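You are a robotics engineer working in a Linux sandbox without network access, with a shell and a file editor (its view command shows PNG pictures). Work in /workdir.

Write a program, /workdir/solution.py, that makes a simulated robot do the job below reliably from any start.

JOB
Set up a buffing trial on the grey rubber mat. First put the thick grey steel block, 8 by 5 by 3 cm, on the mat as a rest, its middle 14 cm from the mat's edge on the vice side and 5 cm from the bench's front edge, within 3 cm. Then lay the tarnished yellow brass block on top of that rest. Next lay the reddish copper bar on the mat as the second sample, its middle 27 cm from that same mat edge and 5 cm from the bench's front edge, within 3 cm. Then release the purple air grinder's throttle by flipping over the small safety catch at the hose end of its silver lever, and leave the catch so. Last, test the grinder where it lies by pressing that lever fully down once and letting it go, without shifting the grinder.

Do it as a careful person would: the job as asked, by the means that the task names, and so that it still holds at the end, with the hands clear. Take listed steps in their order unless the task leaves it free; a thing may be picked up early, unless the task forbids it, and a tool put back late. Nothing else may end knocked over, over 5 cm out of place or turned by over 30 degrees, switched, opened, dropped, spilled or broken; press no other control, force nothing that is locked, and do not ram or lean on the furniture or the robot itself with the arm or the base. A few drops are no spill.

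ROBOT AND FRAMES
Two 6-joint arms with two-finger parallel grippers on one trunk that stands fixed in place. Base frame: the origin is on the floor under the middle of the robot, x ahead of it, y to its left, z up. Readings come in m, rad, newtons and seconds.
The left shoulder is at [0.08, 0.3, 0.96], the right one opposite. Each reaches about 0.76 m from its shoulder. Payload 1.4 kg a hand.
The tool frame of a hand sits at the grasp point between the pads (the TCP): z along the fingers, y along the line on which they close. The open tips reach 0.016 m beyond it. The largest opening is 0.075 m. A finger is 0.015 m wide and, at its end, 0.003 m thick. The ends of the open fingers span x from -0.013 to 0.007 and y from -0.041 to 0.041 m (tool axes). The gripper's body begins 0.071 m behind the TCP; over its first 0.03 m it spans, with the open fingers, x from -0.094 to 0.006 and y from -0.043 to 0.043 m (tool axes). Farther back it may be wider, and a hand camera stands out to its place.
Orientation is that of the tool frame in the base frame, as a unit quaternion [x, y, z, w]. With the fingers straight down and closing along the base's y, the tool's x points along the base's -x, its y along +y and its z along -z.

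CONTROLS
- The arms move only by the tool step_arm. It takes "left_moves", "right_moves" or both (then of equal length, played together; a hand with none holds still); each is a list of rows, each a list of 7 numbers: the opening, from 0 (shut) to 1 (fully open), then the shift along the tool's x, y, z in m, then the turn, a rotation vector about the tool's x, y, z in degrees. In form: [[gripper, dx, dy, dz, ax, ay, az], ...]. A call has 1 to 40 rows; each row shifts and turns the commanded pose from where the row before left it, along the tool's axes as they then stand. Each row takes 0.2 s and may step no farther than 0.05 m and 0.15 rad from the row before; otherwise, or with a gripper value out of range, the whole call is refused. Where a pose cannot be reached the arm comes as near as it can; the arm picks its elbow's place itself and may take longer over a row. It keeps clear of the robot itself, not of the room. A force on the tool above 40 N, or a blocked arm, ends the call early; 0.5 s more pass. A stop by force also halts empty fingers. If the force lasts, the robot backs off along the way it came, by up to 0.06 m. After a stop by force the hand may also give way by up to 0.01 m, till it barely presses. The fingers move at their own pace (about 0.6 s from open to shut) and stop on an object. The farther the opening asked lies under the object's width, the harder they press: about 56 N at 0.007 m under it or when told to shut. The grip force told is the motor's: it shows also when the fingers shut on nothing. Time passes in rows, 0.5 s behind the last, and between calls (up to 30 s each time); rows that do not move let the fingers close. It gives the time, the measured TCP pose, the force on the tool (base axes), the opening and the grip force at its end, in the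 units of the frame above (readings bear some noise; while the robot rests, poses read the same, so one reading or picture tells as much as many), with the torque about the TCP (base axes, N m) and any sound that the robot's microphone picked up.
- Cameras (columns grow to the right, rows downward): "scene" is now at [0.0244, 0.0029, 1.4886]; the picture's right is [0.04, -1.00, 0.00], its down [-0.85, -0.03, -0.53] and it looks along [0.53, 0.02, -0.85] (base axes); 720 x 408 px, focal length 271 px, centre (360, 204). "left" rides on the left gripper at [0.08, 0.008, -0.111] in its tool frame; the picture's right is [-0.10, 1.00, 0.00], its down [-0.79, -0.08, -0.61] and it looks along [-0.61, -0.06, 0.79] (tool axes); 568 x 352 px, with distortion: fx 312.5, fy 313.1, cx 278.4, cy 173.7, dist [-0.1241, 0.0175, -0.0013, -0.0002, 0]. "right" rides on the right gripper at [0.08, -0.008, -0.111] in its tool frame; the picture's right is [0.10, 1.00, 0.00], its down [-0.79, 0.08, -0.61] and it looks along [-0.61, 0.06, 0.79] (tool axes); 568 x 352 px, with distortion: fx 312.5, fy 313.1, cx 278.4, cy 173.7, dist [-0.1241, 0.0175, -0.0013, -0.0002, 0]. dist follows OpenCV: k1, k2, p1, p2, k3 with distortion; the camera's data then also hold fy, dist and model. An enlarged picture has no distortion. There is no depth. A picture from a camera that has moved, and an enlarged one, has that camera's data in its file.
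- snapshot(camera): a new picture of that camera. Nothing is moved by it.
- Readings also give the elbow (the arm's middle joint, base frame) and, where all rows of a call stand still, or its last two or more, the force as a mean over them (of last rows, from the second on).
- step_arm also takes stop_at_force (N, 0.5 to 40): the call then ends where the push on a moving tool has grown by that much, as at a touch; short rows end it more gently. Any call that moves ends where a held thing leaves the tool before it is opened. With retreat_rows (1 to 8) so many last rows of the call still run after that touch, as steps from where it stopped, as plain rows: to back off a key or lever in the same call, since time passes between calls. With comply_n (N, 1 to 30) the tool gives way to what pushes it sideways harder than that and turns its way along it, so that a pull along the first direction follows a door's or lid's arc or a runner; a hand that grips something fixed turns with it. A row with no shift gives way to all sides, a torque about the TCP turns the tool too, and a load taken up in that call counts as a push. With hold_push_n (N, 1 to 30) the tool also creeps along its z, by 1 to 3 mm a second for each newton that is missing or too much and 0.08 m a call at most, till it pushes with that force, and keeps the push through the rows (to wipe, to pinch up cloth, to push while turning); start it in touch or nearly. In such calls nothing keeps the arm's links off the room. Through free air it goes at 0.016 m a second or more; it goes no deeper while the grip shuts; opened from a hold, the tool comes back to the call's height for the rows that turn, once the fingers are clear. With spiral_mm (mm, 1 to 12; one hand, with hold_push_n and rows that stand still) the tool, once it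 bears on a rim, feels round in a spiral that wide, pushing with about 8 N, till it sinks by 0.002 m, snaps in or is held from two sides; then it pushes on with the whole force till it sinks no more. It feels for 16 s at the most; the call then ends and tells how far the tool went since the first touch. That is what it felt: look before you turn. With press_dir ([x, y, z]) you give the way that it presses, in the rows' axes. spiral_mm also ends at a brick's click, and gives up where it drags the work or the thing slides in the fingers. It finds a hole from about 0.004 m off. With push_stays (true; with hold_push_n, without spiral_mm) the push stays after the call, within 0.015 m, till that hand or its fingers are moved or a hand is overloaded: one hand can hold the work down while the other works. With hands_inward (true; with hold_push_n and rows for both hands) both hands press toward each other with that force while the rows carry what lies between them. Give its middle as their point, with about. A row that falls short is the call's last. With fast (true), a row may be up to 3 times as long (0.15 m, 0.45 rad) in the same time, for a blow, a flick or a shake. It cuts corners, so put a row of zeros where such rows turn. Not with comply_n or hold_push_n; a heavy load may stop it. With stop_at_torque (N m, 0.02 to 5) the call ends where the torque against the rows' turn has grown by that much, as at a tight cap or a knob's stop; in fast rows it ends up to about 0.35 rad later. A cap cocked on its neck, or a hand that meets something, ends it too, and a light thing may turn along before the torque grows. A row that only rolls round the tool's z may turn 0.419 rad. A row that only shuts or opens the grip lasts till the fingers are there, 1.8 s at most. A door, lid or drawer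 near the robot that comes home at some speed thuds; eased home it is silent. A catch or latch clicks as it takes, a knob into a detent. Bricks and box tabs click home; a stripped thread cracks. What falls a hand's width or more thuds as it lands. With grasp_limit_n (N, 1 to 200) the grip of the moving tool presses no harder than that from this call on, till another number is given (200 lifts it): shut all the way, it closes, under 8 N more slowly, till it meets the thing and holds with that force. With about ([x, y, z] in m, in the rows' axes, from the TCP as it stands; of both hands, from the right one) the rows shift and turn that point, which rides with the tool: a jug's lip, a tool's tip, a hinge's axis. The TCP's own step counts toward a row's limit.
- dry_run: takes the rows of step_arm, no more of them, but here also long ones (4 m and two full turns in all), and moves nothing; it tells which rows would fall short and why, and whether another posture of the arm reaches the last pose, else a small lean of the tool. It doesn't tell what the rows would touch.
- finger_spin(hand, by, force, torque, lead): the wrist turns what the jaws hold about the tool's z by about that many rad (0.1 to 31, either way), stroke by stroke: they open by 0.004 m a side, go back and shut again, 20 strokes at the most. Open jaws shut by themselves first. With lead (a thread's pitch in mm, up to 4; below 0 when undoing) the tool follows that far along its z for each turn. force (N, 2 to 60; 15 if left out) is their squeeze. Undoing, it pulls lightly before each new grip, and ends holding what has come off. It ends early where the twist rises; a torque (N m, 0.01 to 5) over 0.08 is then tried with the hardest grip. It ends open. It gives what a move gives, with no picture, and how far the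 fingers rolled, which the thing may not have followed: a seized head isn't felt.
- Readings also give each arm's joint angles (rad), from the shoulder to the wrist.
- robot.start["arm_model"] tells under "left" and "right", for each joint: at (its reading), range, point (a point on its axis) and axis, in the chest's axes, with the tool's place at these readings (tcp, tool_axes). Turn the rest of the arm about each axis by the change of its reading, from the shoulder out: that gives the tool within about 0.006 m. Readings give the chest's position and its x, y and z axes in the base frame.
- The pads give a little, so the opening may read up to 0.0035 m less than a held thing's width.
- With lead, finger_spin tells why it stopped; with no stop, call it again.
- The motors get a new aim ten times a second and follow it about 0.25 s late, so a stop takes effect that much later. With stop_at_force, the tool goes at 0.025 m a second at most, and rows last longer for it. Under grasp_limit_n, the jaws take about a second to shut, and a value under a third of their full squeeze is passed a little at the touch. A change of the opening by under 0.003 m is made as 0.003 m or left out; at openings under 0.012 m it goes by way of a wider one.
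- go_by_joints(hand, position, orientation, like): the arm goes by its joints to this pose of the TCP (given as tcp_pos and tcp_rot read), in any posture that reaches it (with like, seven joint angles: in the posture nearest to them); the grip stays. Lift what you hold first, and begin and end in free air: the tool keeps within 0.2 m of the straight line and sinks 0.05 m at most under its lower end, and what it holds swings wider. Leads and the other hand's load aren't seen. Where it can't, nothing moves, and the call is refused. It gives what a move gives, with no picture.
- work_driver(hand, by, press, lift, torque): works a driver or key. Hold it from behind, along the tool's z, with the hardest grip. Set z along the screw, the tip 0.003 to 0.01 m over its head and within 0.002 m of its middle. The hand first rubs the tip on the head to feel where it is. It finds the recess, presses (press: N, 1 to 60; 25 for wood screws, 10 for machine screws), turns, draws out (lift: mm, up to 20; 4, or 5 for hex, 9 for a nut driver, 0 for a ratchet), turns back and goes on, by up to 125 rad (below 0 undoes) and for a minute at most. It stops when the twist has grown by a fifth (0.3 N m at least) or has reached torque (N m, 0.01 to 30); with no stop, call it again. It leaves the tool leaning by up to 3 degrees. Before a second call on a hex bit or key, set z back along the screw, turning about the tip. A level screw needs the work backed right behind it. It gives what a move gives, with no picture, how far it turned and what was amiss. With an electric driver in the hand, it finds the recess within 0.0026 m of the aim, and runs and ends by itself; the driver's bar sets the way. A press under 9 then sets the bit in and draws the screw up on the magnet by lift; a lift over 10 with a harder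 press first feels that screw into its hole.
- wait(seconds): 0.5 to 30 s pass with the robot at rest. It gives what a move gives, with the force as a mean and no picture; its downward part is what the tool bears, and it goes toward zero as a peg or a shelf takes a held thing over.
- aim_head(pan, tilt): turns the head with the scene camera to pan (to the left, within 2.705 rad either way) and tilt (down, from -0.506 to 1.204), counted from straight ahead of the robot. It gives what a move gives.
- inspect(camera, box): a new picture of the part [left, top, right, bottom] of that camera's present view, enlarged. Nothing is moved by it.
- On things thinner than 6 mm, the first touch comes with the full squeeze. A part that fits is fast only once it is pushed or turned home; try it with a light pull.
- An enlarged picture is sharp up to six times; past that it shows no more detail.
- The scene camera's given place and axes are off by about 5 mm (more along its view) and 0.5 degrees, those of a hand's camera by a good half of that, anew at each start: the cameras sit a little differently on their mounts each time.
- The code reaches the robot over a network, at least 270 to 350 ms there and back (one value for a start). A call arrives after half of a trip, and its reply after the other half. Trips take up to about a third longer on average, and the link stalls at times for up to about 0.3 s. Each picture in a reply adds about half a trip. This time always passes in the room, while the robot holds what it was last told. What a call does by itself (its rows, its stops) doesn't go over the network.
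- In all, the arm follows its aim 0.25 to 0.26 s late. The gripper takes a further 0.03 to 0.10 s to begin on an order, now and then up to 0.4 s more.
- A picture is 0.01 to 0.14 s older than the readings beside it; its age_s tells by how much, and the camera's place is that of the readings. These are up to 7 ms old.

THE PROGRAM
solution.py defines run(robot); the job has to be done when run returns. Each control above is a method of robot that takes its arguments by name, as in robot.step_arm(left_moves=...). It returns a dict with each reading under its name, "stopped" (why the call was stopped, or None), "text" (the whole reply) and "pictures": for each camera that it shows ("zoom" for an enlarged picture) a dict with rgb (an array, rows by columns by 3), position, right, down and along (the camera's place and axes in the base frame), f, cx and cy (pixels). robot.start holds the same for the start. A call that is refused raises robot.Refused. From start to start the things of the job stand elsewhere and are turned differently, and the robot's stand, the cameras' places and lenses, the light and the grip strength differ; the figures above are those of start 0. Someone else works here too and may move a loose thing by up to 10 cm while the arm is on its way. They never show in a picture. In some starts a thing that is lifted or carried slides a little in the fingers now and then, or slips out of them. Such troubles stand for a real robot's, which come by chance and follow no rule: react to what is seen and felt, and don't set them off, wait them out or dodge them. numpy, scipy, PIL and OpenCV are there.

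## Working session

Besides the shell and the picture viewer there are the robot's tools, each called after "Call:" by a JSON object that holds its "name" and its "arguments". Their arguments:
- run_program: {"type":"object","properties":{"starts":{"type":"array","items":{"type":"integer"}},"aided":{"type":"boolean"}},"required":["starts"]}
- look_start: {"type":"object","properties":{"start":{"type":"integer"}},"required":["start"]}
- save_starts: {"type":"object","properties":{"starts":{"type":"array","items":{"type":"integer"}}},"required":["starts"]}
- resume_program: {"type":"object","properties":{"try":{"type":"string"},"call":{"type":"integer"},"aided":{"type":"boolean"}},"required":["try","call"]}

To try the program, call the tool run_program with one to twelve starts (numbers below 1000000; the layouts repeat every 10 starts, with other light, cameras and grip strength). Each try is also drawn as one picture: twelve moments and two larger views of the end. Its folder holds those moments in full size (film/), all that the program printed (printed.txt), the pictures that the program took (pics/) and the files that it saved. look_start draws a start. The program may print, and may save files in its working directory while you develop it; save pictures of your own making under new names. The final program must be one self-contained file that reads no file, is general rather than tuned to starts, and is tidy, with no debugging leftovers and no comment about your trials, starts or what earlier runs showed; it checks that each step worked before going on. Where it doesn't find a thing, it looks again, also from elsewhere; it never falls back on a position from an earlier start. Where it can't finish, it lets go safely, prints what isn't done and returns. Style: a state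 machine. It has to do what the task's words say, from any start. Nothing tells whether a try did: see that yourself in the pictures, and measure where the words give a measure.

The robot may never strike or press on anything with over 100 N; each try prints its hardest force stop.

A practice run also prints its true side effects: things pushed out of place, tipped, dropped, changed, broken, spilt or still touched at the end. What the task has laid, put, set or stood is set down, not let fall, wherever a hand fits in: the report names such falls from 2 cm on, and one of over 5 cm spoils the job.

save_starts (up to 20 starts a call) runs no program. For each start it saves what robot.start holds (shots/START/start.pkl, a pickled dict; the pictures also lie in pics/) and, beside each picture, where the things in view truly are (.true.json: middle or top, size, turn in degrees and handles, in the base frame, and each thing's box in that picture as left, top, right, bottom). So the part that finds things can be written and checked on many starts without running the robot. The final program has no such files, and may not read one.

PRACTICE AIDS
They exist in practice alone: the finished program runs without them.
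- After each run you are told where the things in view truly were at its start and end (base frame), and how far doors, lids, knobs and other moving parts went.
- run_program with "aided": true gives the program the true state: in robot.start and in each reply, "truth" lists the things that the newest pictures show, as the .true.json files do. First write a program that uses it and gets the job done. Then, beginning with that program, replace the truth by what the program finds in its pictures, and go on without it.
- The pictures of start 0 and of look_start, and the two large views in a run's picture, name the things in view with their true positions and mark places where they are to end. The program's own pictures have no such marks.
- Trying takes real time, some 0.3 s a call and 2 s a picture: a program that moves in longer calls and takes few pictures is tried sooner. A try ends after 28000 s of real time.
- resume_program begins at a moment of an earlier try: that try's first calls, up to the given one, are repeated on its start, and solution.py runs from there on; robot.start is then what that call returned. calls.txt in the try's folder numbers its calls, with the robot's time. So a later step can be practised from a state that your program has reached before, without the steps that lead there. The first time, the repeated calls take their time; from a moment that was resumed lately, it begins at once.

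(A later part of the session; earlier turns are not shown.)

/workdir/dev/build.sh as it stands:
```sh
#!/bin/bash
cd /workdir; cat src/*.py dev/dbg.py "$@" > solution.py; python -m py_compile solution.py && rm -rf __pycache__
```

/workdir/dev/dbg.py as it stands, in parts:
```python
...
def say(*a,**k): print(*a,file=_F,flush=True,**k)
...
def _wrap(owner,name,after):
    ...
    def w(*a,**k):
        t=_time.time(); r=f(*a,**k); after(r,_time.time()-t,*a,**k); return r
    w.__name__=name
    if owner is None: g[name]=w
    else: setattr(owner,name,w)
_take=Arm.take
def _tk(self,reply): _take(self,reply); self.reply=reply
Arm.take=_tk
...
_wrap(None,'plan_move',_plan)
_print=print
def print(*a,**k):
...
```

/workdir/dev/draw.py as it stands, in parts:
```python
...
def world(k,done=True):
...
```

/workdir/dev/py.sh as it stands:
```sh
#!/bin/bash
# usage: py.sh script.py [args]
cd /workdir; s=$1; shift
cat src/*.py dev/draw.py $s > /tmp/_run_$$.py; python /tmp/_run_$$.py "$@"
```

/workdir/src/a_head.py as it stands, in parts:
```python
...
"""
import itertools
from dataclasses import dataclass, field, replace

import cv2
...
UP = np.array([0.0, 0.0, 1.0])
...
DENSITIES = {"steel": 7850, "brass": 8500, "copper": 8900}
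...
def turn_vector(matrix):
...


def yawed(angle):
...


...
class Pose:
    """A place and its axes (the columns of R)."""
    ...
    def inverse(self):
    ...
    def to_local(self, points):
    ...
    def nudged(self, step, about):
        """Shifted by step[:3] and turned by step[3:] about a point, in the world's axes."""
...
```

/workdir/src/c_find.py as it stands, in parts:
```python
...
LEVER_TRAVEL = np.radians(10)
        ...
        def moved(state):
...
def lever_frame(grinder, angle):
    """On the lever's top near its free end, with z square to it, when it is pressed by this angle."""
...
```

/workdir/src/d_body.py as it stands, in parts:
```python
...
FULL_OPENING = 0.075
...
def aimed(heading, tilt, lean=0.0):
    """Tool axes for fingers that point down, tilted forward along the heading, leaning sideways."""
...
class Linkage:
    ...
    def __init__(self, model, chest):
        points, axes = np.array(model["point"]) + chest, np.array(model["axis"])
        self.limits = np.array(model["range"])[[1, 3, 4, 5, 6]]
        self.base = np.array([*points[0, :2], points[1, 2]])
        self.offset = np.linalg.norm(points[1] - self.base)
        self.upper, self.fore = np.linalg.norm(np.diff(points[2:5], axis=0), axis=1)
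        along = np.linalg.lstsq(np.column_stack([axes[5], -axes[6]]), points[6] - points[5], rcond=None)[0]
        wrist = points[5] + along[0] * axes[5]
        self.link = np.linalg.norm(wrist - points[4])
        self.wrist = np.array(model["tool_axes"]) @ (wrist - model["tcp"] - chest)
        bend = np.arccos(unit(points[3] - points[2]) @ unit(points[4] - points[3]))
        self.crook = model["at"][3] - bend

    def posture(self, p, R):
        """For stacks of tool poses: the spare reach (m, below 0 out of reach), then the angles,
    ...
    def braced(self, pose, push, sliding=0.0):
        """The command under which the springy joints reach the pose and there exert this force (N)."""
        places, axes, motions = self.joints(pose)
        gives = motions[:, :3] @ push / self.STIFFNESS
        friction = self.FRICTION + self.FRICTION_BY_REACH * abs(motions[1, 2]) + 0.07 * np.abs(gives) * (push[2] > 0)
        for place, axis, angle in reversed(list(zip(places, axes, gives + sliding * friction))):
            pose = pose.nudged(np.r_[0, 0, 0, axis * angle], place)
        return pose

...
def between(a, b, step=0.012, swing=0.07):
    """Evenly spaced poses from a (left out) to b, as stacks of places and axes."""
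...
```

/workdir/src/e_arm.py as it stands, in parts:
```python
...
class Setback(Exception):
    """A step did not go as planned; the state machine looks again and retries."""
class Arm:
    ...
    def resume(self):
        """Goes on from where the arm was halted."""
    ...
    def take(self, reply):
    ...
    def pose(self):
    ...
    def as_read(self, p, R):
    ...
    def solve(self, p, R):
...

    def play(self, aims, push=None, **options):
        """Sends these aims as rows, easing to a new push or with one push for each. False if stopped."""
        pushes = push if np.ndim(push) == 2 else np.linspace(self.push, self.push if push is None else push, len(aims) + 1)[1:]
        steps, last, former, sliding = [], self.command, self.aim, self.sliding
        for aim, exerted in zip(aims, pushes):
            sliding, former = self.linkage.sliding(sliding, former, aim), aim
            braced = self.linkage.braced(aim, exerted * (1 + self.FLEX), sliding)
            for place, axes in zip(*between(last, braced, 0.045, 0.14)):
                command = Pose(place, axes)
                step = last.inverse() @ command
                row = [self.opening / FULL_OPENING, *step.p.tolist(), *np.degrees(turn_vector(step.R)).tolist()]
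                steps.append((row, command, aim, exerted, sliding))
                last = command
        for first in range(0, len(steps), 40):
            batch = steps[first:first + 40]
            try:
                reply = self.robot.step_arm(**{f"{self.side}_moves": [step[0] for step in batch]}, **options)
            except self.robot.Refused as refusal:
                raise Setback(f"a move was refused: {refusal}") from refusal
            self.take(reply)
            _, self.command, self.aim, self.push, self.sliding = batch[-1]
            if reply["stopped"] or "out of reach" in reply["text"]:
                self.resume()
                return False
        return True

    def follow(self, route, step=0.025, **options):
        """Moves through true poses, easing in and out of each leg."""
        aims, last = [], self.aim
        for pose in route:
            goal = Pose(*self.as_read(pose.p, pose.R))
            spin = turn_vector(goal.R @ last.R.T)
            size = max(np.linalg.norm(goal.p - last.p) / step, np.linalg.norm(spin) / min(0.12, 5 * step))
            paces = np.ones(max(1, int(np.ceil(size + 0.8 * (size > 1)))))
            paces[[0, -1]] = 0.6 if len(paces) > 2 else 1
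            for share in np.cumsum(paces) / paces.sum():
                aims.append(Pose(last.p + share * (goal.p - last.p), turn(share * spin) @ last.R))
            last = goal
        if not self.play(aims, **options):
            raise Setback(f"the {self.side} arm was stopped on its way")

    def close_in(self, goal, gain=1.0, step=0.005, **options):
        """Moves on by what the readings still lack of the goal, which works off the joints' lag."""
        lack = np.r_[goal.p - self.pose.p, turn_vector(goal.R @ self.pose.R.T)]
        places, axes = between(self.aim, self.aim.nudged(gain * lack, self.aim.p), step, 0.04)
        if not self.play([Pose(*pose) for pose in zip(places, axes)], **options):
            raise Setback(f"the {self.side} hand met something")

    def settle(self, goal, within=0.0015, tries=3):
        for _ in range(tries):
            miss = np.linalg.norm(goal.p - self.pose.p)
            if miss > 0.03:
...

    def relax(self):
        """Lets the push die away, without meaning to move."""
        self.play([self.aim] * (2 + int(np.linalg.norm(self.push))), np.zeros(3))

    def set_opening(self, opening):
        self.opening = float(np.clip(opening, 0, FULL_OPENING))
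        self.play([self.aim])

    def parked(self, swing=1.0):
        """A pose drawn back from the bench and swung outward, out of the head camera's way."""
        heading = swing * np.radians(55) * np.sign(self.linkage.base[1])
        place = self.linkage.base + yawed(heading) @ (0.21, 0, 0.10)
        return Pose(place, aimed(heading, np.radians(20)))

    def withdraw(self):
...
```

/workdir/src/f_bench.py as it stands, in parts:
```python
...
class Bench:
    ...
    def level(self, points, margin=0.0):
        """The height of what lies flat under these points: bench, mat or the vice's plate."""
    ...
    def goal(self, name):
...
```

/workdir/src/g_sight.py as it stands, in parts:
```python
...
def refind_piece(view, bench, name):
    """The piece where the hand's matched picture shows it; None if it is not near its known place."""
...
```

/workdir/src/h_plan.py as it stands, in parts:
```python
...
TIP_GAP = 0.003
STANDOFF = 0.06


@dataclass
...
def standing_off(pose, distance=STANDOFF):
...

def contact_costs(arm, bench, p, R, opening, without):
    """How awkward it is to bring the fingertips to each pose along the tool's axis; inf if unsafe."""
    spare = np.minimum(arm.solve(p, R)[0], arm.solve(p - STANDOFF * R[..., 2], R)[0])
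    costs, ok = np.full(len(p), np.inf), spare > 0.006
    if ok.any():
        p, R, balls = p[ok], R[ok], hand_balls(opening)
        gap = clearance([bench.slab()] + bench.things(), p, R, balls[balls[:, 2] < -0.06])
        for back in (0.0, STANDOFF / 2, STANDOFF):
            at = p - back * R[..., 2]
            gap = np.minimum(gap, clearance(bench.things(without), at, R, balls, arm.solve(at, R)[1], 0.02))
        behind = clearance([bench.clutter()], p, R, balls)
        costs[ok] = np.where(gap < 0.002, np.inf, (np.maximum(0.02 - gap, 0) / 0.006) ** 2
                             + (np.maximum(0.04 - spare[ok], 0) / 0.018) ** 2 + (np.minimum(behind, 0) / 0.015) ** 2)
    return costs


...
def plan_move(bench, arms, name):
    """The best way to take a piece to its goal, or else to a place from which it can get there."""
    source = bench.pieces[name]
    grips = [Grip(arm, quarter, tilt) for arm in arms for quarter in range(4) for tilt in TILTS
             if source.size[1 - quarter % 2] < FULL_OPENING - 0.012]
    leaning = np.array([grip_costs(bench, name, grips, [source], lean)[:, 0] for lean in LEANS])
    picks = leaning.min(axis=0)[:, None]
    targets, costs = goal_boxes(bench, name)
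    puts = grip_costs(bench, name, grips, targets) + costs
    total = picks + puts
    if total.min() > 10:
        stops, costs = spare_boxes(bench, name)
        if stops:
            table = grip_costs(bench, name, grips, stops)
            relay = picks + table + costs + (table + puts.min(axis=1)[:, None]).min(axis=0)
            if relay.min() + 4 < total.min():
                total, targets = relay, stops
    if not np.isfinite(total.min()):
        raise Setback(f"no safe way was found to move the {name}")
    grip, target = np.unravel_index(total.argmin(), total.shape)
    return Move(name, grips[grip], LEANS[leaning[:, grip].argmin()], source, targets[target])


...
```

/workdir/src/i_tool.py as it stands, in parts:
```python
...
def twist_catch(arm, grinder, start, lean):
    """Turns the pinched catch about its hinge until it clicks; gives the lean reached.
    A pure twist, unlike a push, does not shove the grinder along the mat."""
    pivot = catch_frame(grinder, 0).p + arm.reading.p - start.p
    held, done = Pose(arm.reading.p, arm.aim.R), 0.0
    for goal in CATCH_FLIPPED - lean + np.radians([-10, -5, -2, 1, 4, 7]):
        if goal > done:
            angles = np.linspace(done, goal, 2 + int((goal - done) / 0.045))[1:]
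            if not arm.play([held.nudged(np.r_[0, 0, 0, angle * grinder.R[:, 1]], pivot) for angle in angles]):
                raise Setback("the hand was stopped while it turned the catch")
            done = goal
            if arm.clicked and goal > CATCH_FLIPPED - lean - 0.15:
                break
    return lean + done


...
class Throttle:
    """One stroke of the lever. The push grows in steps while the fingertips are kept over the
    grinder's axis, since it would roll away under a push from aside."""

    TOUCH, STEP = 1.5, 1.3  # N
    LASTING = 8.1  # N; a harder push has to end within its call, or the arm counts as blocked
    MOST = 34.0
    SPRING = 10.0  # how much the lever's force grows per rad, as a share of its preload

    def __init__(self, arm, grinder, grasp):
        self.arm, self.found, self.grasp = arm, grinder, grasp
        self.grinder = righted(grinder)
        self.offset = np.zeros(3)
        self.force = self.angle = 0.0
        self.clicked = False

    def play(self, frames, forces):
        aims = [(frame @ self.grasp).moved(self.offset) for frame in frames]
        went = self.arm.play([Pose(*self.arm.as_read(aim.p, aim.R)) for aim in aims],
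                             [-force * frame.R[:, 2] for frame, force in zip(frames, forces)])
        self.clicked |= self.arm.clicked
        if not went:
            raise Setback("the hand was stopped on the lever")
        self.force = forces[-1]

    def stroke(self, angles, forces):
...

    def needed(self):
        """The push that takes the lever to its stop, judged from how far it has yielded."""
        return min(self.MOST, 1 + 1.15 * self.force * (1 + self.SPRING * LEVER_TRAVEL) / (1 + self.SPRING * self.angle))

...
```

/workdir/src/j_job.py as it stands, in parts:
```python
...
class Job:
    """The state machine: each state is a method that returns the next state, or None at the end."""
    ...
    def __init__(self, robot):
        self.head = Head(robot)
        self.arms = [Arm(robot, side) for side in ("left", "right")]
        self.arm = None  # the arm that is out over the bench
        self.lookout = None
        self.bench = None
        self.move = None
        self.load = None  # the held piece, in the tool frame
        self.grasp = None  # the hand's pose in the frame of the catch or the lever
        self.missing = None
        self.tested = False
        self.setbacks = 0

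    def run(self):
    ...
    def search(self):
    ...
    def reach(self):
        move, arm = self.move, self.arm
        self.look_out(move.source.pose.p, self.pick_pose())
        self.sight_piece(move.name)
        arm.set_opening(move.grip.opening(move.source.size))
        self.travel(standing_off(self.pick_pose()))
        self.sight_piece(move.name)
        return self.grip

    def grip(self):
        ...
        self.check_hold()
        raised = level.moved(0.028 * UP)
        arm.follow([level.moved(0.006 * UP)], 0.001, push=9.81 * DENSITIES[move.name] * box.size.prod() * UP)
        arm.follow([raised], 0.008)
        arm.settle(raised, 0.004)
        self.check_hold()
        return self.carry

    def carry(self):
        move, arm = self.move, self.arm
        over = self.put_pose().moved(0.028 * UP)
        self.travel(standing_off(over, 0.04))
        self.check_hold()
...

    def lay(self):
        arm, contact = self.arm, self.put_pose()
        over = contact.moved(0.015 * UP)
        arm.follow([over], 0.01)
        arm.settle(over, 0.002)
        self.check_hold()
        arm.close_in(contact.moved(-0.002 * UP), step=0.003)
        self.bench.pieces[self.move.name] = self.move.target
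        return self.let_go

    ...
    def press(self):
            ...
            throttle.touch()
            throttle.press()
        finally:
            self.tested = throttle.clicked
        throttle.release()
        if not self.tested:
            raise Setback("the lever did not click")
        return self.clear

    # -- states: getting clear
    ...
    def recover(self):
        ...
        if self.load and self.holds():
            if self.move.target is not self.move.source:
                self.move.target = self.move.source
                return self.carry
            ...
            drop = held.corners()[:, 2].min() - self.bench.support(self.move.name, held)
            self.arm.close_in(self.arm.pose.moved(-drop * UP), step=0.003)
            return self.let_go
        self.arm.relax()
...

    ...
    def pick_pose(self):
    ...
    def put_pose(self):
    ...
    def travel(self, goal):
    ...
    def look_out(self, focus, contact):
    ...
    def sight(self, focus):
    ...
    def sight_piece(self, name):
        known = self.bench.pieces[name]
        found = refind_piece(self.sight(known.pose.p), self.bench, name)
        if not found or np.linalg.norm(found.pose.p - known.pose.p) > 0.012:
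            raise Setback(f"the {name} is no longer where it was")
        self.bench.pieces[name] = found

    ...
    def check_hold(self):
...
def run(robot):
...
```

```bash
cd /workdir; cat > /tmp/k.py <<'E'
b,arms=world(1,False); arm=arms[0]
for r,z,t in ((0.21,0.10,20),(0.23,0.10,20),(0.23,0.10,30),(0.25,0.1,30),(0.25,0.12,35),(0.27,0.12,40)):
    h=np.radians(55); P=Pose(arm.linkage.base+yawed(h)@(r,0,z),aimed(h,np.radians(t)))
    s,a,pl,_=arm.linkage.posture(P.p,P.R); print(r,z,t,round(float(s),3),a,pl[2]-arm.linkage.base)
print(arm.linkage.limits)
arm.error=np.r_[0.0195,0.02,-0.021,np.radians([4.3,1.5,0.4])]; P=arm.parked(); print(arm.solve(P.p,P.R)[0])
E
dev/py.sh /tmp/k.py
```

```text
0.21 0.1 20 0.014 [-0.3319  1.7726  1.3519  1.5708  0.0001] [0.097  0.1386 0.3408]
0.23 0.1 20 0.031 [-0.2608  1.7247  1.3287  1.5708  0.0001] [0.1085 0.1549 0.3408]
0.23 0.1 30 -0.007 [-0.4215  1.8709  1.1687  1.5708  0.0001] [0.0849 0.1212 0.3301]
0.25 0.1 30 0.013 [-0.3502  1.8294  1.1388  1.5708  0.0001] [0.0963 0.1376 0.3301]
0.25 0.12 35 -0.007 [-0.4037  1.8099  1.1245  1.5708  0.0001] [0.085  0.1214 0.3421]
0.27 0.12 40 -0.006 [-0.4139  1.8571  1.0002  1.5708  0.    ] [0.0856 0.1222 0.3323]
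[[-1.5359  2.0595]
 [ 0.0349  3.0543]
 [-1.5359  1.5359]
 [ 0.0349  3.1067]
 [-2.0595  2.0595]]
-0.0010525034343689121
```

```bash
cd /workdir; python - <<'E'
def sub(path,a,b,n=1):
    s=open(path).read(); assert s.count(a)>=1,(path,a); open(path,'w').write(s.replace(a,b,n))
sub('src/e_arm.py','''        place = self.linkage.base + yawed(heading) @ (0.21, 0, 0.10)
        return Pose(place, aimed(heading, np.radians(20)))
''','''        place = self.linkage.base + yawed(heading) @ (0.21 + 0.02 * swing, 0, 0.10)
        return Pose(place, aimed(heading, np.radians(20))).nudged(self.error, place)
''')
sub('src/e_arm.py','''            raise Setback(f"the {self.side} hand met something")
''','''            raise Setback(f"the {self.side} hand met something")
        size = np.linalg.norm(lack[:3])
        if size < 0.012 and (self.pose.p - goal.p) @ lack[:3] > 0.002 * size:
            self.linkage.drag = max(0.4, 0.8 * self.linkage.drag)
''')
sub('src/e_arm.py','''which works off the joints' lag."""''','''which works off the joints' lag.
        An overshoot shows that the allowance for friction is too large."""''')
sub('src/d_body.py','''        self.crook = model["at"][3] - bend
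''','''        self.crook = model["at"][3] - bend
        self.drag = 0.9  # the share of the friction that commands allow for
''')
sub('src/d_body.py','gives + sliding * friction','gives + self.drag * sliding * friction')
s=open('src/i_tool.py').read()
a=s.index('    def needed(')
s=s[:a]+'''    def angles(self, forces):
        """How far the lever should yield to other pushes than the present one."""
        return np.clip((forces / self.force * (1 + self.SPRING * self.angle) - 1) / self.SPRING, 0, LEVER_TRAVEL)

    def press(self):
        rest = lever_frame(self.grinder, 0).moved(self.offset)
        while self.force + self.STEP < self.LASTING and self.angle < 0.9 * LEVER_TRAVEL:
            self.stroke([self.angle] * 2, self.force + self.STEP * np.array([0.5, 1]))
            ahead, aside, height = rest.to_local(self.arm.tip)
            if abs(aside) > 0.007:
                raise Setback("the grinder rolls away under the fingertips")
            self.angle = np.clip(-height / (0.094 + ahead), 0, LEVER_TRAVEL)
            self.offset = self.offset - 0.6 * aside * rest.R[:, 1]
        needed = 1 + 1.15 * self.force * (1 + self.SPRING * LEVER_TRAVEL) / (1 + self.SPRING * self.angle)
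        for peak in (needed, 1.4 * needed):
            rising = np.linspace(self.force, peak - 0.6, 2 + int((peak - self.force) / 1.5))
            forces = np.r_[rising[1:], peak, rising[::-1]]
            self.stroke(self.angles(forces), forces)
            if self.clicked:
                return
        raise Setback("the lever did not click")

    def release(self):
        forces = np.linspace(self.force, 0, 8)
        self.stroke(self.angles(forces), forces)
'''
s=s.replace('''    TOUCH, STEP = 1.5, 1.3  # N
    LASTING = 8.1  # N; a harder push has to end within its call, or the arm counts as blocked
    MOST = 34.0
''','''    TOUCH, STEP = 1.5, 1.4  # N
    LASTING = 7.2  # N; a harder push must never stand still, or the arm counts as blocked
''')
open('src/i_tool.py','w').write(s)
sub('src/j_job.py','''            throttle.press()
        finally:
            self.tested = throttle.clicked
        throttle.release()
        if not self.tested:
            raise Setback("the lever did not click")
        return self.clear
''','''            throttle.press()
            throttle.release()
        finally:
            self.tested = throttle.clicked
            self.arm.relax()
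            self.arm.close_in(self.arm.pose.moved(0.025 * UP))
        return self.clear
''')
E
cp /tmp/exp.py /tmp/exp_tool.py
sed '/^def experiment/,$d' /tmp/exp.py > dev/trace.py; cat >> dev/trace.py <<'E'
def experiment(robot):
    job=_T['job']=Job(robot); job.SETBACKS=_T.get('setbacks',5); job.run()
E
cat > dev/sum.sh <<'E'
#!/bin/bash
# usage: sum.sh RUN_PREFIX  -> compact log
for d in /workdir/runs/$1*; do echo "== $(basename $d)"; grep -v "^ t\|^MOUNT\|^   \|^MATCH.*True firm 0.[89]" $d/log.txt | sed 's/np.float64//; s/ edge.*grinder/ g/; s/array//; s/  */ /g; s/\[ /[/g' | cut -c1-${2:-190}; done
E
chmod +x dev/sum.sh; dev/build.sh dev/trace.py
```

```text
(no output)
```

Call:
{"name": "run_program", "arguments": {"starts": [0,5], "aided": true}}

```text
start 0: the program ran to its end; ended at 464 s after 220 calls; force stops 0; side effects: none; picture: runs/025_start0/film.png
truly, at the start (base frame, m): rough steel block middle [0.453, 0.228, 0.895], turned -55.0 degrees; rubber bench mat top [0.475, -0.16, 0.888], turned -90.0 degrees; tarnished brass block middle [0.605, 0.217, 0.89], turned 121.0 degrees; tarnished copper bar middle [0.508, 0.307, 0.888], turned 0.0 degrees; throttle lever middle [0.551, 0.001, 0.942], turned to -0.0 degrees (shut 0.0, open 10.0); vice handle middle [0.274, 0.438, 0.933], turned to -39.4 degrees (shut 0.0, open 360.0); vice jaw middle [0.368, 0.438, 0.955], slid to -0.0004 (shut -0.036, open 0.07); vice tommy bar middle [0.271, 0.48, 0.882], slid to -0.0 (shut 0.0, open 0.132); air hose coupler middle [0.53, -0.097, 0.908], turned -12.0 degrees; fine buffing disc middle [0.585, 0.157, 0.909], turned -12.0 degrees; grinder spindle middle [0.581, 0.136, 0.909], turned to 0.0 degrees (shut 0.0, open 360.0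); coupler locking sleeve middle [0.534, -0.076, 0.908], slid to -0.0 (shut 0.0, open 0.005); rubber bench mat middle [0.631, -0.244, 0.884], turned -91.0 degrees; lamp power switch middle [0.379, 0.0, 0.767], turned to 14.0 degrees (shut -14.0, open 14.0); air die grinder middle [0.552, 0.007, 0.912], turned -12.0 degrees; stainless rag can middle [0.7, 0.34, 0.971], turned -90.0 degrees
truly, at the end (base frame, m): rough steel block middle [0.446, -0.029, 0.903], turned -76.0 degrees; rubber bench mat top [0.475, -0.16, 0.888], turned -90.0 degrees; tarnished brass block middle [0.447, -0.031, 0.928], turned 105.0 degrees; tarnished copper bar middle [0.45, -0.155, 0.896], turned -68.0 degrees; throttle safety catch middle [0.545, -0.024, 0.944], turned to 64.4 degrees (shut 0.0, open 65.0); throttle lever middle [0.551, 0.001, 0.943], turned to -0.0 degrees (shut 0.0, open 10.0); vice handle middle [0.274, 0.438, 0.933], turned to -39.4 degrees (shut 0.0, open 360.0); vice tommy bar middle [0.271, 0.48, 0.882], slid to -0.0 (shut 0.0, open 0.132); aluminium workpiece middle [0.38, 0.435, 1.023], turned -90.0 degrees; vice jaw middle [0.368, 0.438, 0.955], slid to -0.0004 (shut -0.036, open 0.07)
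truly, parts that move: throttle lever turns from 0 (shut) to 10 (open) degrees: -0 at the start, -0 to -0 on the way, -0 at the end; vice handle turns from 0 (shut) to 360 (open) degrees: -39.4 at the start, -39.4 to -39.4 on the way, -39.4 at the end; vice jaw slides from -36 (shut) to 70 (open) mm: -0.4 at the start, -0.4 to -0.4 on the way, -0.4 at the end; vice tommy bar slides from 0 (shut) to 132 (open) mm: -0 at the start, -0 to -0 on the way, -0 at the end; grinder spindle turns from 0 (shut) to 360 (open) degrees: 0 at the start, 0 to 10873.5 on the way, 10873.5 at the end; coupler locking sleeve slides from 0 (shut) to 5 (open) mm: -0 at the start, -0 to -0 on the way, -0 at the end; lamp power switch turns from -14 (shut) to 14 (open) degrees: 14 at the start, 14 to 14 on the way, 14 at the end; throttle safety catch turns from 0 (shut) to 65 (open) degrees: -0 at the start, -0 to 64.4 on the way, 64.4 at the end
grip: the left arm was stopped on its way
carry: the left arm was stopped on its way
All done.

start 5: the program ran to its end; ended at 363 s after 173 calls; force stops 0; side effects: none; picture: runs/025_start5/film.png
truly, at the start (base frame, m): rough steel block middle [0.54, 0.121, 0.895], turned -142.0 degrees; rubber bench mat top [0.575, -0.26, 0.888], turned -90.0 degrees; tarnished brass block middle [0.645, 0.107, 0.89], turned -25.0 degrees; tarnished copper bar middle [0.578, 0.218, 0.888], turned 0.0 degrees; throttle safety catch middle [0.643, -0.137, 0.948], turned to -0.0 degrees (shut 0.0, open 65.0); throttle lever middle [0.651, -0.099, 0.942], turned to -0.0 degrees (shut 0.0, open 10.0); vice handle middle [0.374, 0.338, 0.933], turned to -39.4 degrees (shut 0.0, open 360.0); vice tommy bar middle [0.371,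 0.38, 0.882], slid to -0.0 (shut 0.0, open 0.132); lamp power switch middle [0.479, -0.1, 0.767], turned to 14.0 degrees (shut -14.0, open 14.0); air hose coupler middle [0.63, -0.197, 0.908], turned -12.0 degrees; coupler locking sleeve middle [0.634, -0.176, 0.908], slid to -0.0 (shut 0.0, open 0.005); vice jaw middle [0.468, 0.338, 0.955], slid to -0.0004 (shut -0.036, open 0.07); aluminium workpiece middle [0.48, 0.335, 1.023], turned -90.0 degrees; rubber bench mat middle [0.731, -0.344, 0.884], turned -91.0 degrees; air die grinder middle [0.652, -0.093, 0.912], turned -12.0 degrees; grinder spindle middle [0.681, 0.036, 0.909], turned to 0.0 degrees (shut 0.0, open 360.0)
truly, at the end (base frame, m): rough steel block middle [0.564, 0.162, 0.895], turned -139.0 degrees; rubber bench mat top [0.575, -0.26, 0.888], turned -90.0 degrees; tarnished brass block middle [0.645, 0.107, 0.89], turned -25.0 degrees; tarnished copper bar middle [0.578, 0.221, 0.888], turned 1.0 degrees; throttle safety catch middle [0.643, -0.137, 0.948], turned to -0.0 degrees (shut 0.0, open 65.0); throttle lever middle [0.651, -0.099, 0.942], turned to -0.0 degrees (shut 0.0, open 10.0); vice handle middle [0.374, 0.338, 0.933], turned to -39.4 degrees (shut 0.0, open 360.0); vice tommy bar middle [0.371, 0.38, 0.882], slid to -0.0 (shut 0.0, open 0.132); vice jaw middle [0.468, 0.338, 0.955], slid to -0.0004 (shut -0.036, open 0.07); aluminium workpiece middle [0.48, 0.335, 1.023], turned -90.0 degrees
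truly, parts that move: throttle safety catch turns from 0 (shut) to 65 (open) degrees: -0 at the start, -0 to -0 on the way, -0 at the end; throttle lever turns from 0 (shut) to 10 (open) degrees: -0 at the start, -0 to -0 on the way, -0 at the end; vice handle turns from 0 (shut) to 360 (open) degrees: -39.4 at the start, -39.4 to -39.4 on the way, -39.4 at the end; vice tommy bar slides from 0 (shut) to 132 (open) mm: -0 at the start, -0 to -0 on the way, -0 at the end; lamp power switch turns from -14 (shut) to 14 (open) degrees: 14 at the start, 14 to 14 on the way, 14 at the end; coupler locking sleeve slides from 0 (shut) to 5 (open) mm: -0 at the start, -0 to -0 on the way, -0 at the end; vice jaw slides from -36 (shut) to 70 (open) mm: -0.4 at the start, -0.4 to -0.4 on the way, -0.4 at the end; grinder spindle turns from 0 (shut) to 360 (open) degrees: 0 at the start, 0 to 0 on the way, 0 at the end
reach: the steel is no longer where it was
lay: the left hand met something
lay: the left arm was stopped on its way
lay: the left hand met something
lay: the left hand met something
Not done: steel, brass, copper, catch, lever
```

```bash
cd /workdir; dev/sum.sh 025
```

```text
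== 025_start0
SURVEY d03 23s g (([156.7, -87.1, 29. ]), '77 roll -1 lean -13') steel[52.6 111.5 15. ]-55 brass[200.9 101.9 10. ]-60 copper[105.1 189.9 8. ]-0
PLAN steel left q 2 tilt 22 lean 6 to [50. -140. 23.] 104 1s
REFIND steel (([-0.3, -0.2, 0. ]), (-0.3), np.float64(0.77))
REFIND steel (([0.3, 0.1, 0. ]), (0.2), np.float64(0.91))
LOAD d06 [0.1 -0.3 -5.4] [-0. -0.4 -0. ] 0.63
SURVEY d08 26s g (([156.9, -87.1, 29. ]), '77 roll -1 lean -13') steel[48.3 -142.2 23. ]-76 brass[200.9 101.9 10. ]-60 copper[105.2 189.9 8. ]-0
PLAN brass left q 2 tilt 29 lean 6 to [48.3 -142.2 48. ] 104 1s
REFIND brass (([0.1, 0.1, -0. ]), (0.6), np.float64(0.97))
REFIND brass (([0. , 0.1, -0. ]), (0.5), np.float64(0.97))
PRINT grip: the left arm was stopped on its way
PRINT carry: the left arm was stopped on its way
SURVEY d11 32s g (([156.8, -87.2, 29. ]), '77 roll -1 lean -12') steel[48.3 -142.2 23. ]-76 brass[183.7 112. 10. ]-60 copper[105.1 189.9 8. ]-0
PLAN brass left q 2 tilt 29 lean 0 to [48.3 -142.2 48. ] 104 1s
REFIND brass (([0.1, 0.2, -0. ]), (0.8), np.float64(0.97))
REFIND brass (([-0.1, 0.1, -0. ]), (-0.2), np.float64(0.97))
LOAD d14 [-0.9 1. 1.4] [-0. 1.2 -0. ] 0.99
SURVEY d16 30s g (([156.9, -87.1, 29. ]), '77 roll -2 lean -13') steel[47.9 -142.4 23. ]-76 brass[50.3 -143.9 48. ]-75 copper[105.2 189.9 8. ]-0
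PLAN copper left q 0 tilt 40 lean 0 to [50. -270. 16.] -68 1s
REFIND copper (([-0.1, -2.1, -0. ]), (0.9), np.float64(0.9))
REFIND copper (([0. , -0.2, -0. ]), (-0.3), np.float64(0.92))
LOAD d19 [0.2 -0.4 -2.3] [0. -1. -0.] 0.93
SURVEY d21 38s g (([156.8, -87.1, 29. ]), '77 roll -1 lean -13') steel[48.2 -142.2 23. ]-76 brass[50.3 -143.8 48. ]-75 copper[54.1 -267. 16. ]-68
TOUCH left [-90. 0. 133.]
SURVEY d28 32s g (([156.6, -86.8, 29. ]), '76 roll 2 lean 47') steel[48.2 -142.2 23. ]-76 brass[50.3 -143.9 48. ]-75 copper[54.2 -266.9 16. ]-68
TOUCH left [-100.3 0. 115. ]
SURVEY d33 33s g (([156.4, -86.8, 29. ]), '76 roll 1 lean 48') steel[48.3 -142.2 23. ]-76 brass[50.3 -143.8 48. ]-75 copper[54.2 -267. 16. ]-68
PRINT All done.
== 025_start5
SURVEY d03 25s g (([160.1, -91. , 29. ]), '78 roll 0 lean -12') steel[41.1 106. 15. ]40 brass[147. 92.4 10. ]-25 copper[78.6 203.6 8. ]0
PLAN steel right q 0 tilt 49 lean 0 to [50. -140. 23.] 83 1s
REFIND steel (([0.5, -1.1, 0. ]), (-0.8), np.float64(0.92))
MATCH d05 True firm 0.74 err [-1. 2.2 -21. ][-2.9 0.4 0.9] 1.2s
REFIND steel None
PRINT reach: the steel is no longer where it was
SURVEY d06 17s g (([160., -91., 29.]), '78 roll 0 lean -12') steel[68.4 135.1 15. ]39 brass[146.9 92.4 10. ]-25 copper[78.6 203.6 8. ]0
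PLAN steel left q 0 tilt 53 lean 0 to [56. -140. 23.] -44 1s
REFIND steel (([0. , -0.3, 0. ]), (-0.4), np.float64(0.89))
REFIND steel (([-0.2, -0.8, 0. ]), (-1.0), np.float64(0.96))
LOAD d09 [1.1 -1.5 0.7] [-0. -0.5 -0. ] 0.9
PRINT lay: the left hand met something
LOAD d11 [0.2 0.8 -3. ] [-0. -2. -0.] 0.96
SURVEY d13 10s g (([160.2, -91. , 29. ]), '78 roll 0 lean -12') steel[68.5 136.8 15. ]38 brass[147.1 92.4 10. ]-25 copper[78.6 203.6 8. ]0
PLAN steel left q 0 tilt 53 lean 0 to [56. -140. 23.] -44 1s
REFIND steel (([0.4, -0.9, 0. ]), (-0.8), np.float64(0.89))
REFIND steel (([-0.5, -0.3, 0. ]), (-0.1), np.float64(0.86))
LOAD d16 [-0.5 1.2 -1. ] [0. 3.1 0. ] 0.95
PRINT lay: the left arm was stopped on its way
LOAD d18 [1.6 0.8 -1.1] [0. -6.4 -0. ] 0.97
SURVEY d20 7s g (([160., -91., 29.]), '78 roll 0 lean -13') steel[68. 141.8 15. ]38 brass[147. 92.4 10. ]-25 copper[78.5 203.5 8. ]0
PLAN steel left q 0 tilt 53 lean -6 to [56. -140. 23.] -44 1s
REFIND steel (([0.8, 0.1, 0. ]), (-1.0), np.float64(0.93))
REFIND steel (([-0.5, -0.3, 0. ]), (-0.1), np.float64(0.96))
LOAD d23 [1.6 0.7 -5. ] [0. 1. -0.] 0.81
PRINT lay: the left hand met something
LOAD d25 [4.5 1.4 1.7] [-0. -3.3 0. ] 0.96
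SURVEY d27 9s g (([160.1, -91. , 29. ]), '78 roll 0 lean -10') steel[65.8 145.2 15. ]44 brass[147. 92.4 10. ]-25 copper[78.1 206.2 8. ]2
PLAN steel left q 0 tilt 53 lean -6 to [56. -140. 23.] -44 1s
REFIND steel (([0.3, -0.6, 0. ]), (-0.7), np.float64(0.91))
REFIND steel (([-0.6, -0.3, 0. ]), (-1.1), np.float64(0.78))
LOAD d30 [1.8 -0. -2. ] [-0. 2.1 0. ] 0.9
PRINT lay: the left hand met something
LOAD d32 [3. 1.3 -1.4] [0. -4.4 -0. ] 0.96
SURVEY d34 8s g (([160., -91., 29.]), '78 roll 0 lean -13') steel[65.1 147.3 15. ]42 brass[147. 92.4 10. ]-25 copper[78.2 206.8 8. ]2
PRINT Not done: steel, brass, copper, catch, lever
```

```bash
cd /workdir; grep -B4 -A3 "PRINT grip\|PRINT carry" runs/025_start0/log.txt | sed 's/stops so far: [0-9]//' | cut -c1-260; echo; grep -B7 -A1 "PRINT lay" runs/025_start5/log.txt | head -20 | sed 's/stops so far: [0-9]//' | cut -c1-300
```

```text
 t126.9 l close_in<settle n1 p[582.1 210.9 897.8] lag[-0.8 -0.2 -3.5][-0.2  0.4  0.1] w52.0  T[605. 217. 890.]
 t128.2 l set_opening<grip n1 p[580.1 210.6 899.2] lag[-2.8 -0.5 -2.1][-0.2  0.8  0.1] w29.7  T[603. 217. 891.]
 t133.4 l follow<grip n22 p[582.6 210.8 902.2] lag[-1.   0.1  0.2][-0.1 -0.   0.3] w29.7  T[604. 213. 895.]
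 t135.1 l follow<grip n4 p[582.5 211.6 926.4] lag[-1.5  1.   1.6][-0.3 -0.7  0.4] w29.7  left hand out of reach, approached as far as the arm can: row 4 (row 4: the arm can't take that pose from this posture; short by 0.004 m and 0.0 rad) T[600. 215. 916.]
PRINT grip: the left arm was stopped on its way
 t137.5 l follow<travel n6 p[565.7 222.  964.4] lag[-8.1 -5.1  4.6][-0.4 -1.   0.3] w29.7  left hand out of reach, approached as far as the arm can: row 6 (row 6: the arm can't take that pose from this posture; short by 0.009 m and 0.017 rad) T[584. 224. 957.]
PRINT carry: the left arm was stopped on its way
 t143.1 l close_in<recover n23 p[565.7 223.7 898.3] lag[0.  1.7 1. ][ 0.1  0.2 -0.3] w29.7  T[587. 227. 890.]
 t144.3 l relax<let_go n2 p[565.7 223.7 898.3] lag[0.  1.7 1. ][ 0.1  0.2 -0.3] w29.7  T[587. 227. 890.]
 t145.7 l set_opening<let_go n1 p[571.2 222.6 901.1] lag[5.5 0.6 3.8][-0.2 -1.3 -0.3] w51.7  T[587. 227. 890.]

 t 94.7 l close_in<settle n1 p[569.2 156.7 926.8] lag[ 1.4 -1.2  3.4][-0.4 -0.4 -0.1] w49.9  T[570. 149. 927.]
 t 95.7 l close_in<settle n1 p[567.8 156.5 920.9] lag[ 1.  -2.   0.7][-0.4 -0.5 -0.1] w49.9  T[569. 150. 921.]
 t101.5 l follow<travel n22 p[535.2 -97.5 954.1] lag[ 1.1 -1.6  4.2][-0.8 -0.1 -0.3] w49.9  T[ 537. -105.  953.]
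LOAD d09 [ 1.1 -1.5  0.7] [-0.  -0.5 -0. ] 0.9
MATCH d10 True firm 0.96 err [-1.1  9.   2.2][ 1.3  0.8 -0.1] 1.3s
 t105.4 l follow<lay n6 p[ 556.2 -118.7  917.3] lag[ 0.5 -2.1  5.1][-0.5 -0.6 -0.6] w49.9  T[ 558. -127.  912.]
 t107.9 l close_in<lay n6 p[ 559.4 -119.3  911.8] lag[ 0.9 -1.9 11.3][-0.8 -0.8 -0.4] w49.9 stopped in row 6 (left hand): the arm was blocked; the commanded pose is now the measured one  T[ 561. -128.  905.]
PRINT lay: the left hand met something
 t113.4 l follow<travel n21 p[518.4 134.8 903.1] lag[-22.7  -2.2 -43.4][-0.1  8.  -1.9] w49.9   T[517. 124. 898.]
--
 t163.2 l follow<grip n12 p[567.3 158.7 896.2] lag[ 0.7 -0.4 -1.6][-0.3 -0.4  0.3] w49.9   T[566. 152. 897.]
 t164.8 l follow<grip n4 p[566.9 159.  919. ] lag[ 0.2 -0.1 -0.8][-0.4 -0.6  0.2] w49.9   T[566. 152. 920.]
 t165.8 l close_in<settle n1 p[568.1 159.1 925.2] lag[ 0.4 -0.   2.4][-0.4 -0.7  0.4] w49.9   T[567. 152. 927.]
 t173.3 l follow<travel n31 p[532.9 -98.  961.7] lag[-1.2 -2.1 11.8][-1.  -1.3 -0.3] w49.9   T[ 533. -104.  961.]
LOAD d16 [-0.5  1.2 -1. ] [0.  3.1 0. ] 0.95
MATCH d17 True firm 0.97 err [3.4 8.3 3.8][ 1.   0.9 -0.4] 1.1s
 t177.5 l follow<lay n6 p[ 549.6 -112.2  912.6] lag[-9.4  8.6 -8.4][ 2.   2.2 -0.3] w49.9 stopped in row 6 (left hand): the arm was blocked; the commanded pose is now the measured one  T[ 544. -118.  904.]
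PRINT lay: the left arm was stopped on its way
 t183.1 l follow<travel n22 p[529.  132.3 913.4] lag[-14.9  -7.8 -36.7][-1.8  5.5 -2. ] w49.9   T[521. 121. 907.]
--
```

```bash
cd /workdir; python - <<'E'
def sub(path,a,b,n=1):
    s=open(path).read(); assert s.count(a)>=1,(path,a); open(path,'w').write(s.replace(a,b,n))
s=open('src/e_arm.py').read()
a=s.index('    def play('); b=s.index('    def follow(')
s=s[:a]+'''    def rows(self, aims, pushes):
        """The rows for these aims and pushes, each with the state that it leaves the arm in.
        The allowance for friction is changed over gradually, lest the arm jump."""
        last, former, turning, sliding = self.command, self.aim, self.sliding, self.sliding
        waiting = list(zip(aims, pushes))
        while waiting or np.abs(turning - sliding).max() > 0.01:
            aim, push = waiting.pop(0) if waiting else (former, pushes[-1])
            turning, former = self.linkage.sliding(turning, former, aim), aim
            sliding = sliding + np.clip(turning - sliding, -0.5, 0.5)
            for command in map(Pose, *between(last, self.linkage.braced(aim, push * (1 + self.FLEX), sliding), 0.045, 0.14)):
                step, last = last.inverse() @ command, command
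                row = [self.opening / FULL_OPENING, *step.p.tolist(), *np.degrees(turn_vector(step.R)).tolist()]
                yield row, (command, aim, push, sliding)

    def play(self, aims, pushes=None, **options):
        """Goes through these aims, exerting one push (N) at each or else the present one."""
        steps = list(self.rows(aims, [self.push] * len(aims) if pushes is None else pushes))
        for first in range(0, len(steps), 40):
            rows, states = zip(*steps[first:first + 40])
            try:
                reply = self.robot.step_arm(**{f"{self.side}_moves": list(rows)}, **options)
            except self.robot.Refused as refusal:
                raise Setback(f"a move was refused: {refusal}") from refusal
            self.take(reply)
            if reply["stopped"]:
                self.resume()
                raise Setback(f"the {self.side} arm was {reply['stopped']}")
            short = re.search(r"out of reach.*?row (\\d+)", reply["text"])
            played = int(short[1]) if short else len(rows)
            self.command, self.aim, self.push, self.sliding = states[played - 1]
            if played < len(rows) and np.linalg.norm(self.aim.p - aims[-1].p) > 0.01:
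                raise Setback(f"the {self.side} arm cannot reach that far")

'''+s[b:]
s=s.replace('''        if not self.play(aims, **options):
            raise Setback(f"the {self.side} arm was stopped on its way")
''','''        self.play(aims)
''').replace('def follow(self, route, step=0.025, **options):','def follow(self, route, step=0.025):')
s=s.replace('''        lack = np.r_[goal.p - self.pose.p, turn_vector(goal.R @ self.pose.R.T)]
        places, axes = between(self.aim, self.aim.nudged(gain * lack, self.aim.p), step, 0.04)
        if not self.play([Pose(*pose) for pose in zip(places, axes)], **options):
            raise Setback(f"the {self.side} hand met something")
        size = np.linalg.norm(lack[:3])
        if size < 0.012 and (self.pose.p - goal.p) @ lack[:3] > 0.002 * size:
''','''        lack = goal.p - self.pose.p
        self.play(self.aims_toward(goal, gain, step), **options)
        size = np.linalg.norm(lack)
        if size < 0.012 and (self.pose.p - goal.p) @ lack > 0.002 * size:
''')
s=s.replace('''    def close_in(''','''    def aims_toward(self, goal, gain, step):
        lack = np.r_[goal.p - self.pose.p, turn_vector(goal.R @ self.pose.R.T)]
        return list(map(Pose, *between(self.aim, self.aim.nudged(gain * lack, self.aim.p), step, 0.04)))

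    def close_in(''')
a=s.index('    def relax('); b=s.index('    def set_opening(')
s=s[:a]+'''    def lift(self, level, height, weight):
        """Takes up a load's weight and raises it, all in one call: a call that ends with much
        push on a load that still touches counts as blocked."""
        count = 3 + int(weight / 0.7)
        rising = between(self.aim, Pose(*self.as_read(level.p + 0.004 * UP, level.R)), 1, 0.012)
        aims = list(map(Pose, *rising))
        aims += [aims[-1]] * (count - len(aims))
        pushes = list(np.linspace(self.push, weight * UP, len(aims) + 1)[1:])
        aims += [aims[-1].moved(z * UP) for z in np.linspace(0, height - 0.004, 7)[1:]]
        self.play(aims, pushes + [weight * UP] * 6)

    def relax(self, aims=()):
        """Goes through these aims, then lets the push die away; so a load comes to rest softly."""
        shares = 1 - np.linspace(0, 1, 3 + int(np.linalg.norm(self.push) / 0.8))[1:] ** 1.5
        self.play([*aims] + [aims[-1] if aims else self.aim] * len(shares),
                  np.outer(np.r_[np.ones(len(aims)), shares], self.push))

'''+s[b:]
open('src/e_arm.py','w').write(s)
sub('src/a_head.py','import itertools\n','import itertools\nimport re\n')
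sub('src/i_tool.py','''            if not arm.play([held.nudged(np.r_[0, 0, 0, angle * grinder.R[:, 1]], pivot) for angle in angles]):
                raise Setback("the hand was stopped while it turned the catch")
''','''            arm.play([held.nudged(np.r_[0, 0, 0, angle * grinder.R[:, 1]], pivot) for angle in angles])
''')
sub('src/i_tool.py','''        went = self.arm.play([Pose(*self.arm.as_read(aim.p, aim.R)) for aim in aims],
                             [-force * frame.R[:, 2] for frame, force in zip(frames, forces)])
        self.clicked |= self.arm.clicked
        if not went:
            raise Setback("the hand was stopped on the lever")
''','''        try:
            self.arm.play([Pose(*self.arm.as_read(aim.p, aim.R)) for aim in aims],
                          [-force * frame.R[:, 2] for frame, force in zip(frames, forces)])
        finally:
            self.clicked |= self.arm.clicked
''')
sub('src/j_job.py','''        raised = level.moved(0.028 * UP)
        arm.follow([level.moved(0.006 * UP)], 0.001, push=9.81 * DENSITIES[move.name] * box.size.prod() * UP)
        arm.follow([raised], 0.008)
        arm.settle(raised, 0.004)
''','''        arm.lift(level, LIFT, 9.81 * DENSITIES[move.name] * box.size.prod())
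        arm.settle(level.moved(LIFT * UP), 0.006)
''')
sub('src/j_job.py','over = self.put_pose().moved(0.028 * UP)\n        self.travel(standing_off(over, 0.04))','self.travel(standing_off(self.put_pose().moved(LIFT * UP), 0.04))')
sub('src/j_job.py','''        over = contact.moved(0.015 * UP)
        arm.follow([over], 0.01)
        arm.settle(over, 0.002)
        self.check_hold()
        arm.close_in(contact.moved(-0.002 * UP), step=0.003)
''','''        arm.close_in(contact.moved(LIFT * UP), step=0.006)
        arm.settle(contact.moved(0.022 * UP), 0.003)
        self.check_hold()
        arm.relax(arm.aims_toward(contact.moved(-0.002 * UP), 1.0, 0.004))
''')
sub('src/j_job.py','''        self.arm.relax()
        self.load = None
''','''        self.load = None
''')
sub('src/j_job.py','''            if self.move.target is not self.move.source:
''','''            if self.arm.push.any() and self.move.target is not self.move.source:
''')
sub('src/j_job.py','''            self.arm.close_in(self.arm.pose.moved(-drop * UP), step=0.003)
''','''            self.arm.relax(self.arm.aims_toward(self.arm.pose.moved(-drop * UP), 1.0, 0.004))
''')
sub('src/j_job.py','''        move, arm = self.move, self.arm
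        self.look_out(move.source.pose.p, self.pick_pose())
        self.sight_piece(move.name)
''','''        arm, name = self.arm, self.move.name
        self.look_out(self.move.source.pose.p, self.pick_pose())
        self.sight_piece(name)
        move = self.move = plan_move(self.bench, [arm], name)
''')
sub('src/j_job.py','''        known = self.bench.pieces[name]
        found = refind_piece(self.sight(known.pose.p), self.bench, name)
        if not found or np.linalg.norm(found.pose.p - known.pose.p) > 0.012:
''','''        known, error = self.bench.pieces[name], self.arm.error
        found = refind_piece(self.sight(known.pose.p), self.bench, name)
        if not found or np.linalg.norm(found.pose.p - known.pose.p) > 0.012:
            self.arm.error = error
''')
sub('src/h_plan.py','STANDOFF = 0.06\n','STANDOFF = 0.06\nLIFT = 0.03\n')
sub('src/h_plan.py','''    spare = np.minimum(arm.solve(p, R)[0], arm.solve(p - STANDOFF * R[..., 2], R)[0])
''','''    spare = np.minimum.reduce([arm.solve(at, R)[0] for at in (p, p + LIFT * UP, p - STANDOFF * R[..., 2])])
''')
sub('src/h_plan.py','''    picks = leaning.min(axis=0)[:, None]
''','''    levels = [grip.pose(bench, source).moved(LIFT * UP) for grip in grips]
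    spare = np.array([grip.arm.solve(level.p, level.R)[0] for grip, level in zip(grips, levels)])
    leaning[1:] += reach_costs(spare)
    picks = leaning.min(axis=0)[:, None]
''')
sub('src/h_plan.py','''def contact_costs(''','''def reach_costs(spare):
    return np.where(spare > 0.008, (np.maximum(0.04 - spare, 0) / 0.016) ** 2, np.inf)


def contact_costs(''')
sub('src/h_plan.py','''    costs, ok = np.full(len(p), np.inf), spare > 0.006
''','''    costs = reach_costs(spare)
    ok = np.isfinite(costs)
''')
sub('src/h_plan.py','''        costs[ok] = np.where(gap < 0.002, np.inf, (np.maximum(0.02 - gap, 0) / 0.006) ** 2
                             + (np.maximum(0.04 - spare[ok], 0) / 0.018) ** 2 + (np.minimum(behind, 0) / 0.015) ** 2)
''','''        costs[ok] += np.where(gap < 0.002, np.inf, (np.maximum(0.02 - gap, 0) / 0.006) ** 2 + (np.minimum(behind, 0) / 0.015) ** 2)
''')
# dev harness: log a play even if it raises
s=open('dev/dbg.py').read()
s=s.replace("t=_time.time(); r=f(*a,**k); after(r,_time.time()-t,*a,**k); return r","""t=_time.time()
        try: r=f(*a,**k)
        except Setback:
            if name=='play': after(None,0,*a,**k)
            raise
        after(r,_time.time()-t,*a,**k); return r""")
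s=s.replace("_print=print","_wrap(Head,'confirm',lambda r,t,h,b,name,box:say('    confirm',name,round(r[1],2),(r[0].pose.p-box.pose.p)*1000))\n_print=print")
open('dev/dbg.py','w').write(s)
E
cat dev/t_plan.py; dev/build.sh dev/trace.py
```

```text
np.set_printoptions(precision=1)
class FakeRobot: pass
for k in range(10):
    rb=FakeRobot(); rb.start=pickle.load(open(f'shots/{k}/start.pkl','rb')); o=stand(k)
    arms=[Arm(rb,s) for s in ('left','right')]
    P=lambda x,y,z,a: flat_pose(x+o[0],y+o[1],z,np.radians(a))
    b=Bench(P(.4047,.116,MAT_Z,-1),P(.4,.116,BENCH_Z,0),P(.4,.438,BENCH_Z,0),USUAL_GREY,None,P(.557,.026,AXIS_Z,78),{n:true_box(layout(k),n) for n in SIZES})
    print('layout',k)
    for n in SIZES:
        for it in range(3):
            t=time.time()
            try: m=plan_move(b,arms,n)
            except Setback as e: print('  ',e); break
            arm=m.grip.arm; a=m.grip.pose(b,m.source,m.lean); z=m.grip.pose(b,m.target)
            c1=grip_costs(b,n,[m.grip],[m.source],m.lean)[0,0]; c2=grip_costs(b,n,[m.grip],[m.target])[0,0]
            arm.reading=arm.parked(); arm.opening=arm.width=m.grip.opening(m.source.size); arm.matched=False
            lo=plan_lookout(arm,b,a); r1=plan_route(arm,b,lo); arm.matched=True; arm.reading=lo; r1+=plan_route(arm,b,standing_off(a))
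            a0=m.grip.pose(b,m.source); load=Box(a0.inverse()@m.source.pose,m.source.size)
            arm.reading=a.moved(UP*0.03); arm.width=m.grip.width(m.source.size)
            try: r2=plan_route(arm,b,z.moved(UP*0.03),load,(n,))
            except Setback as e: print(e); r2=[a]
            print('  ',n,arm.side,'q',m.grip.quarter,'tilt',round(np.degrees(m.grip.tilt)),'lean',round(np.degrees(m.lean)),'head',round(np.degrees(wrap(m.source.pose.yaw+m.grip.quarter*np.pi/2))),round(np.degrees(wrap(m.target.pose.yaw+m.grip.quarter*np.pi/2))),'to',b.edge.to_local(m.target.pose.p)*1000,'cost',round(c1,1),round(c2,1),'legs',len(r1),len(r2),'maxh',round(1000*(max(q.p[2] for q in r2)-a.p[2])),round(time.time()-t,1))
            b.pieces[n]=m.target
            if b.in_place(n): break
```

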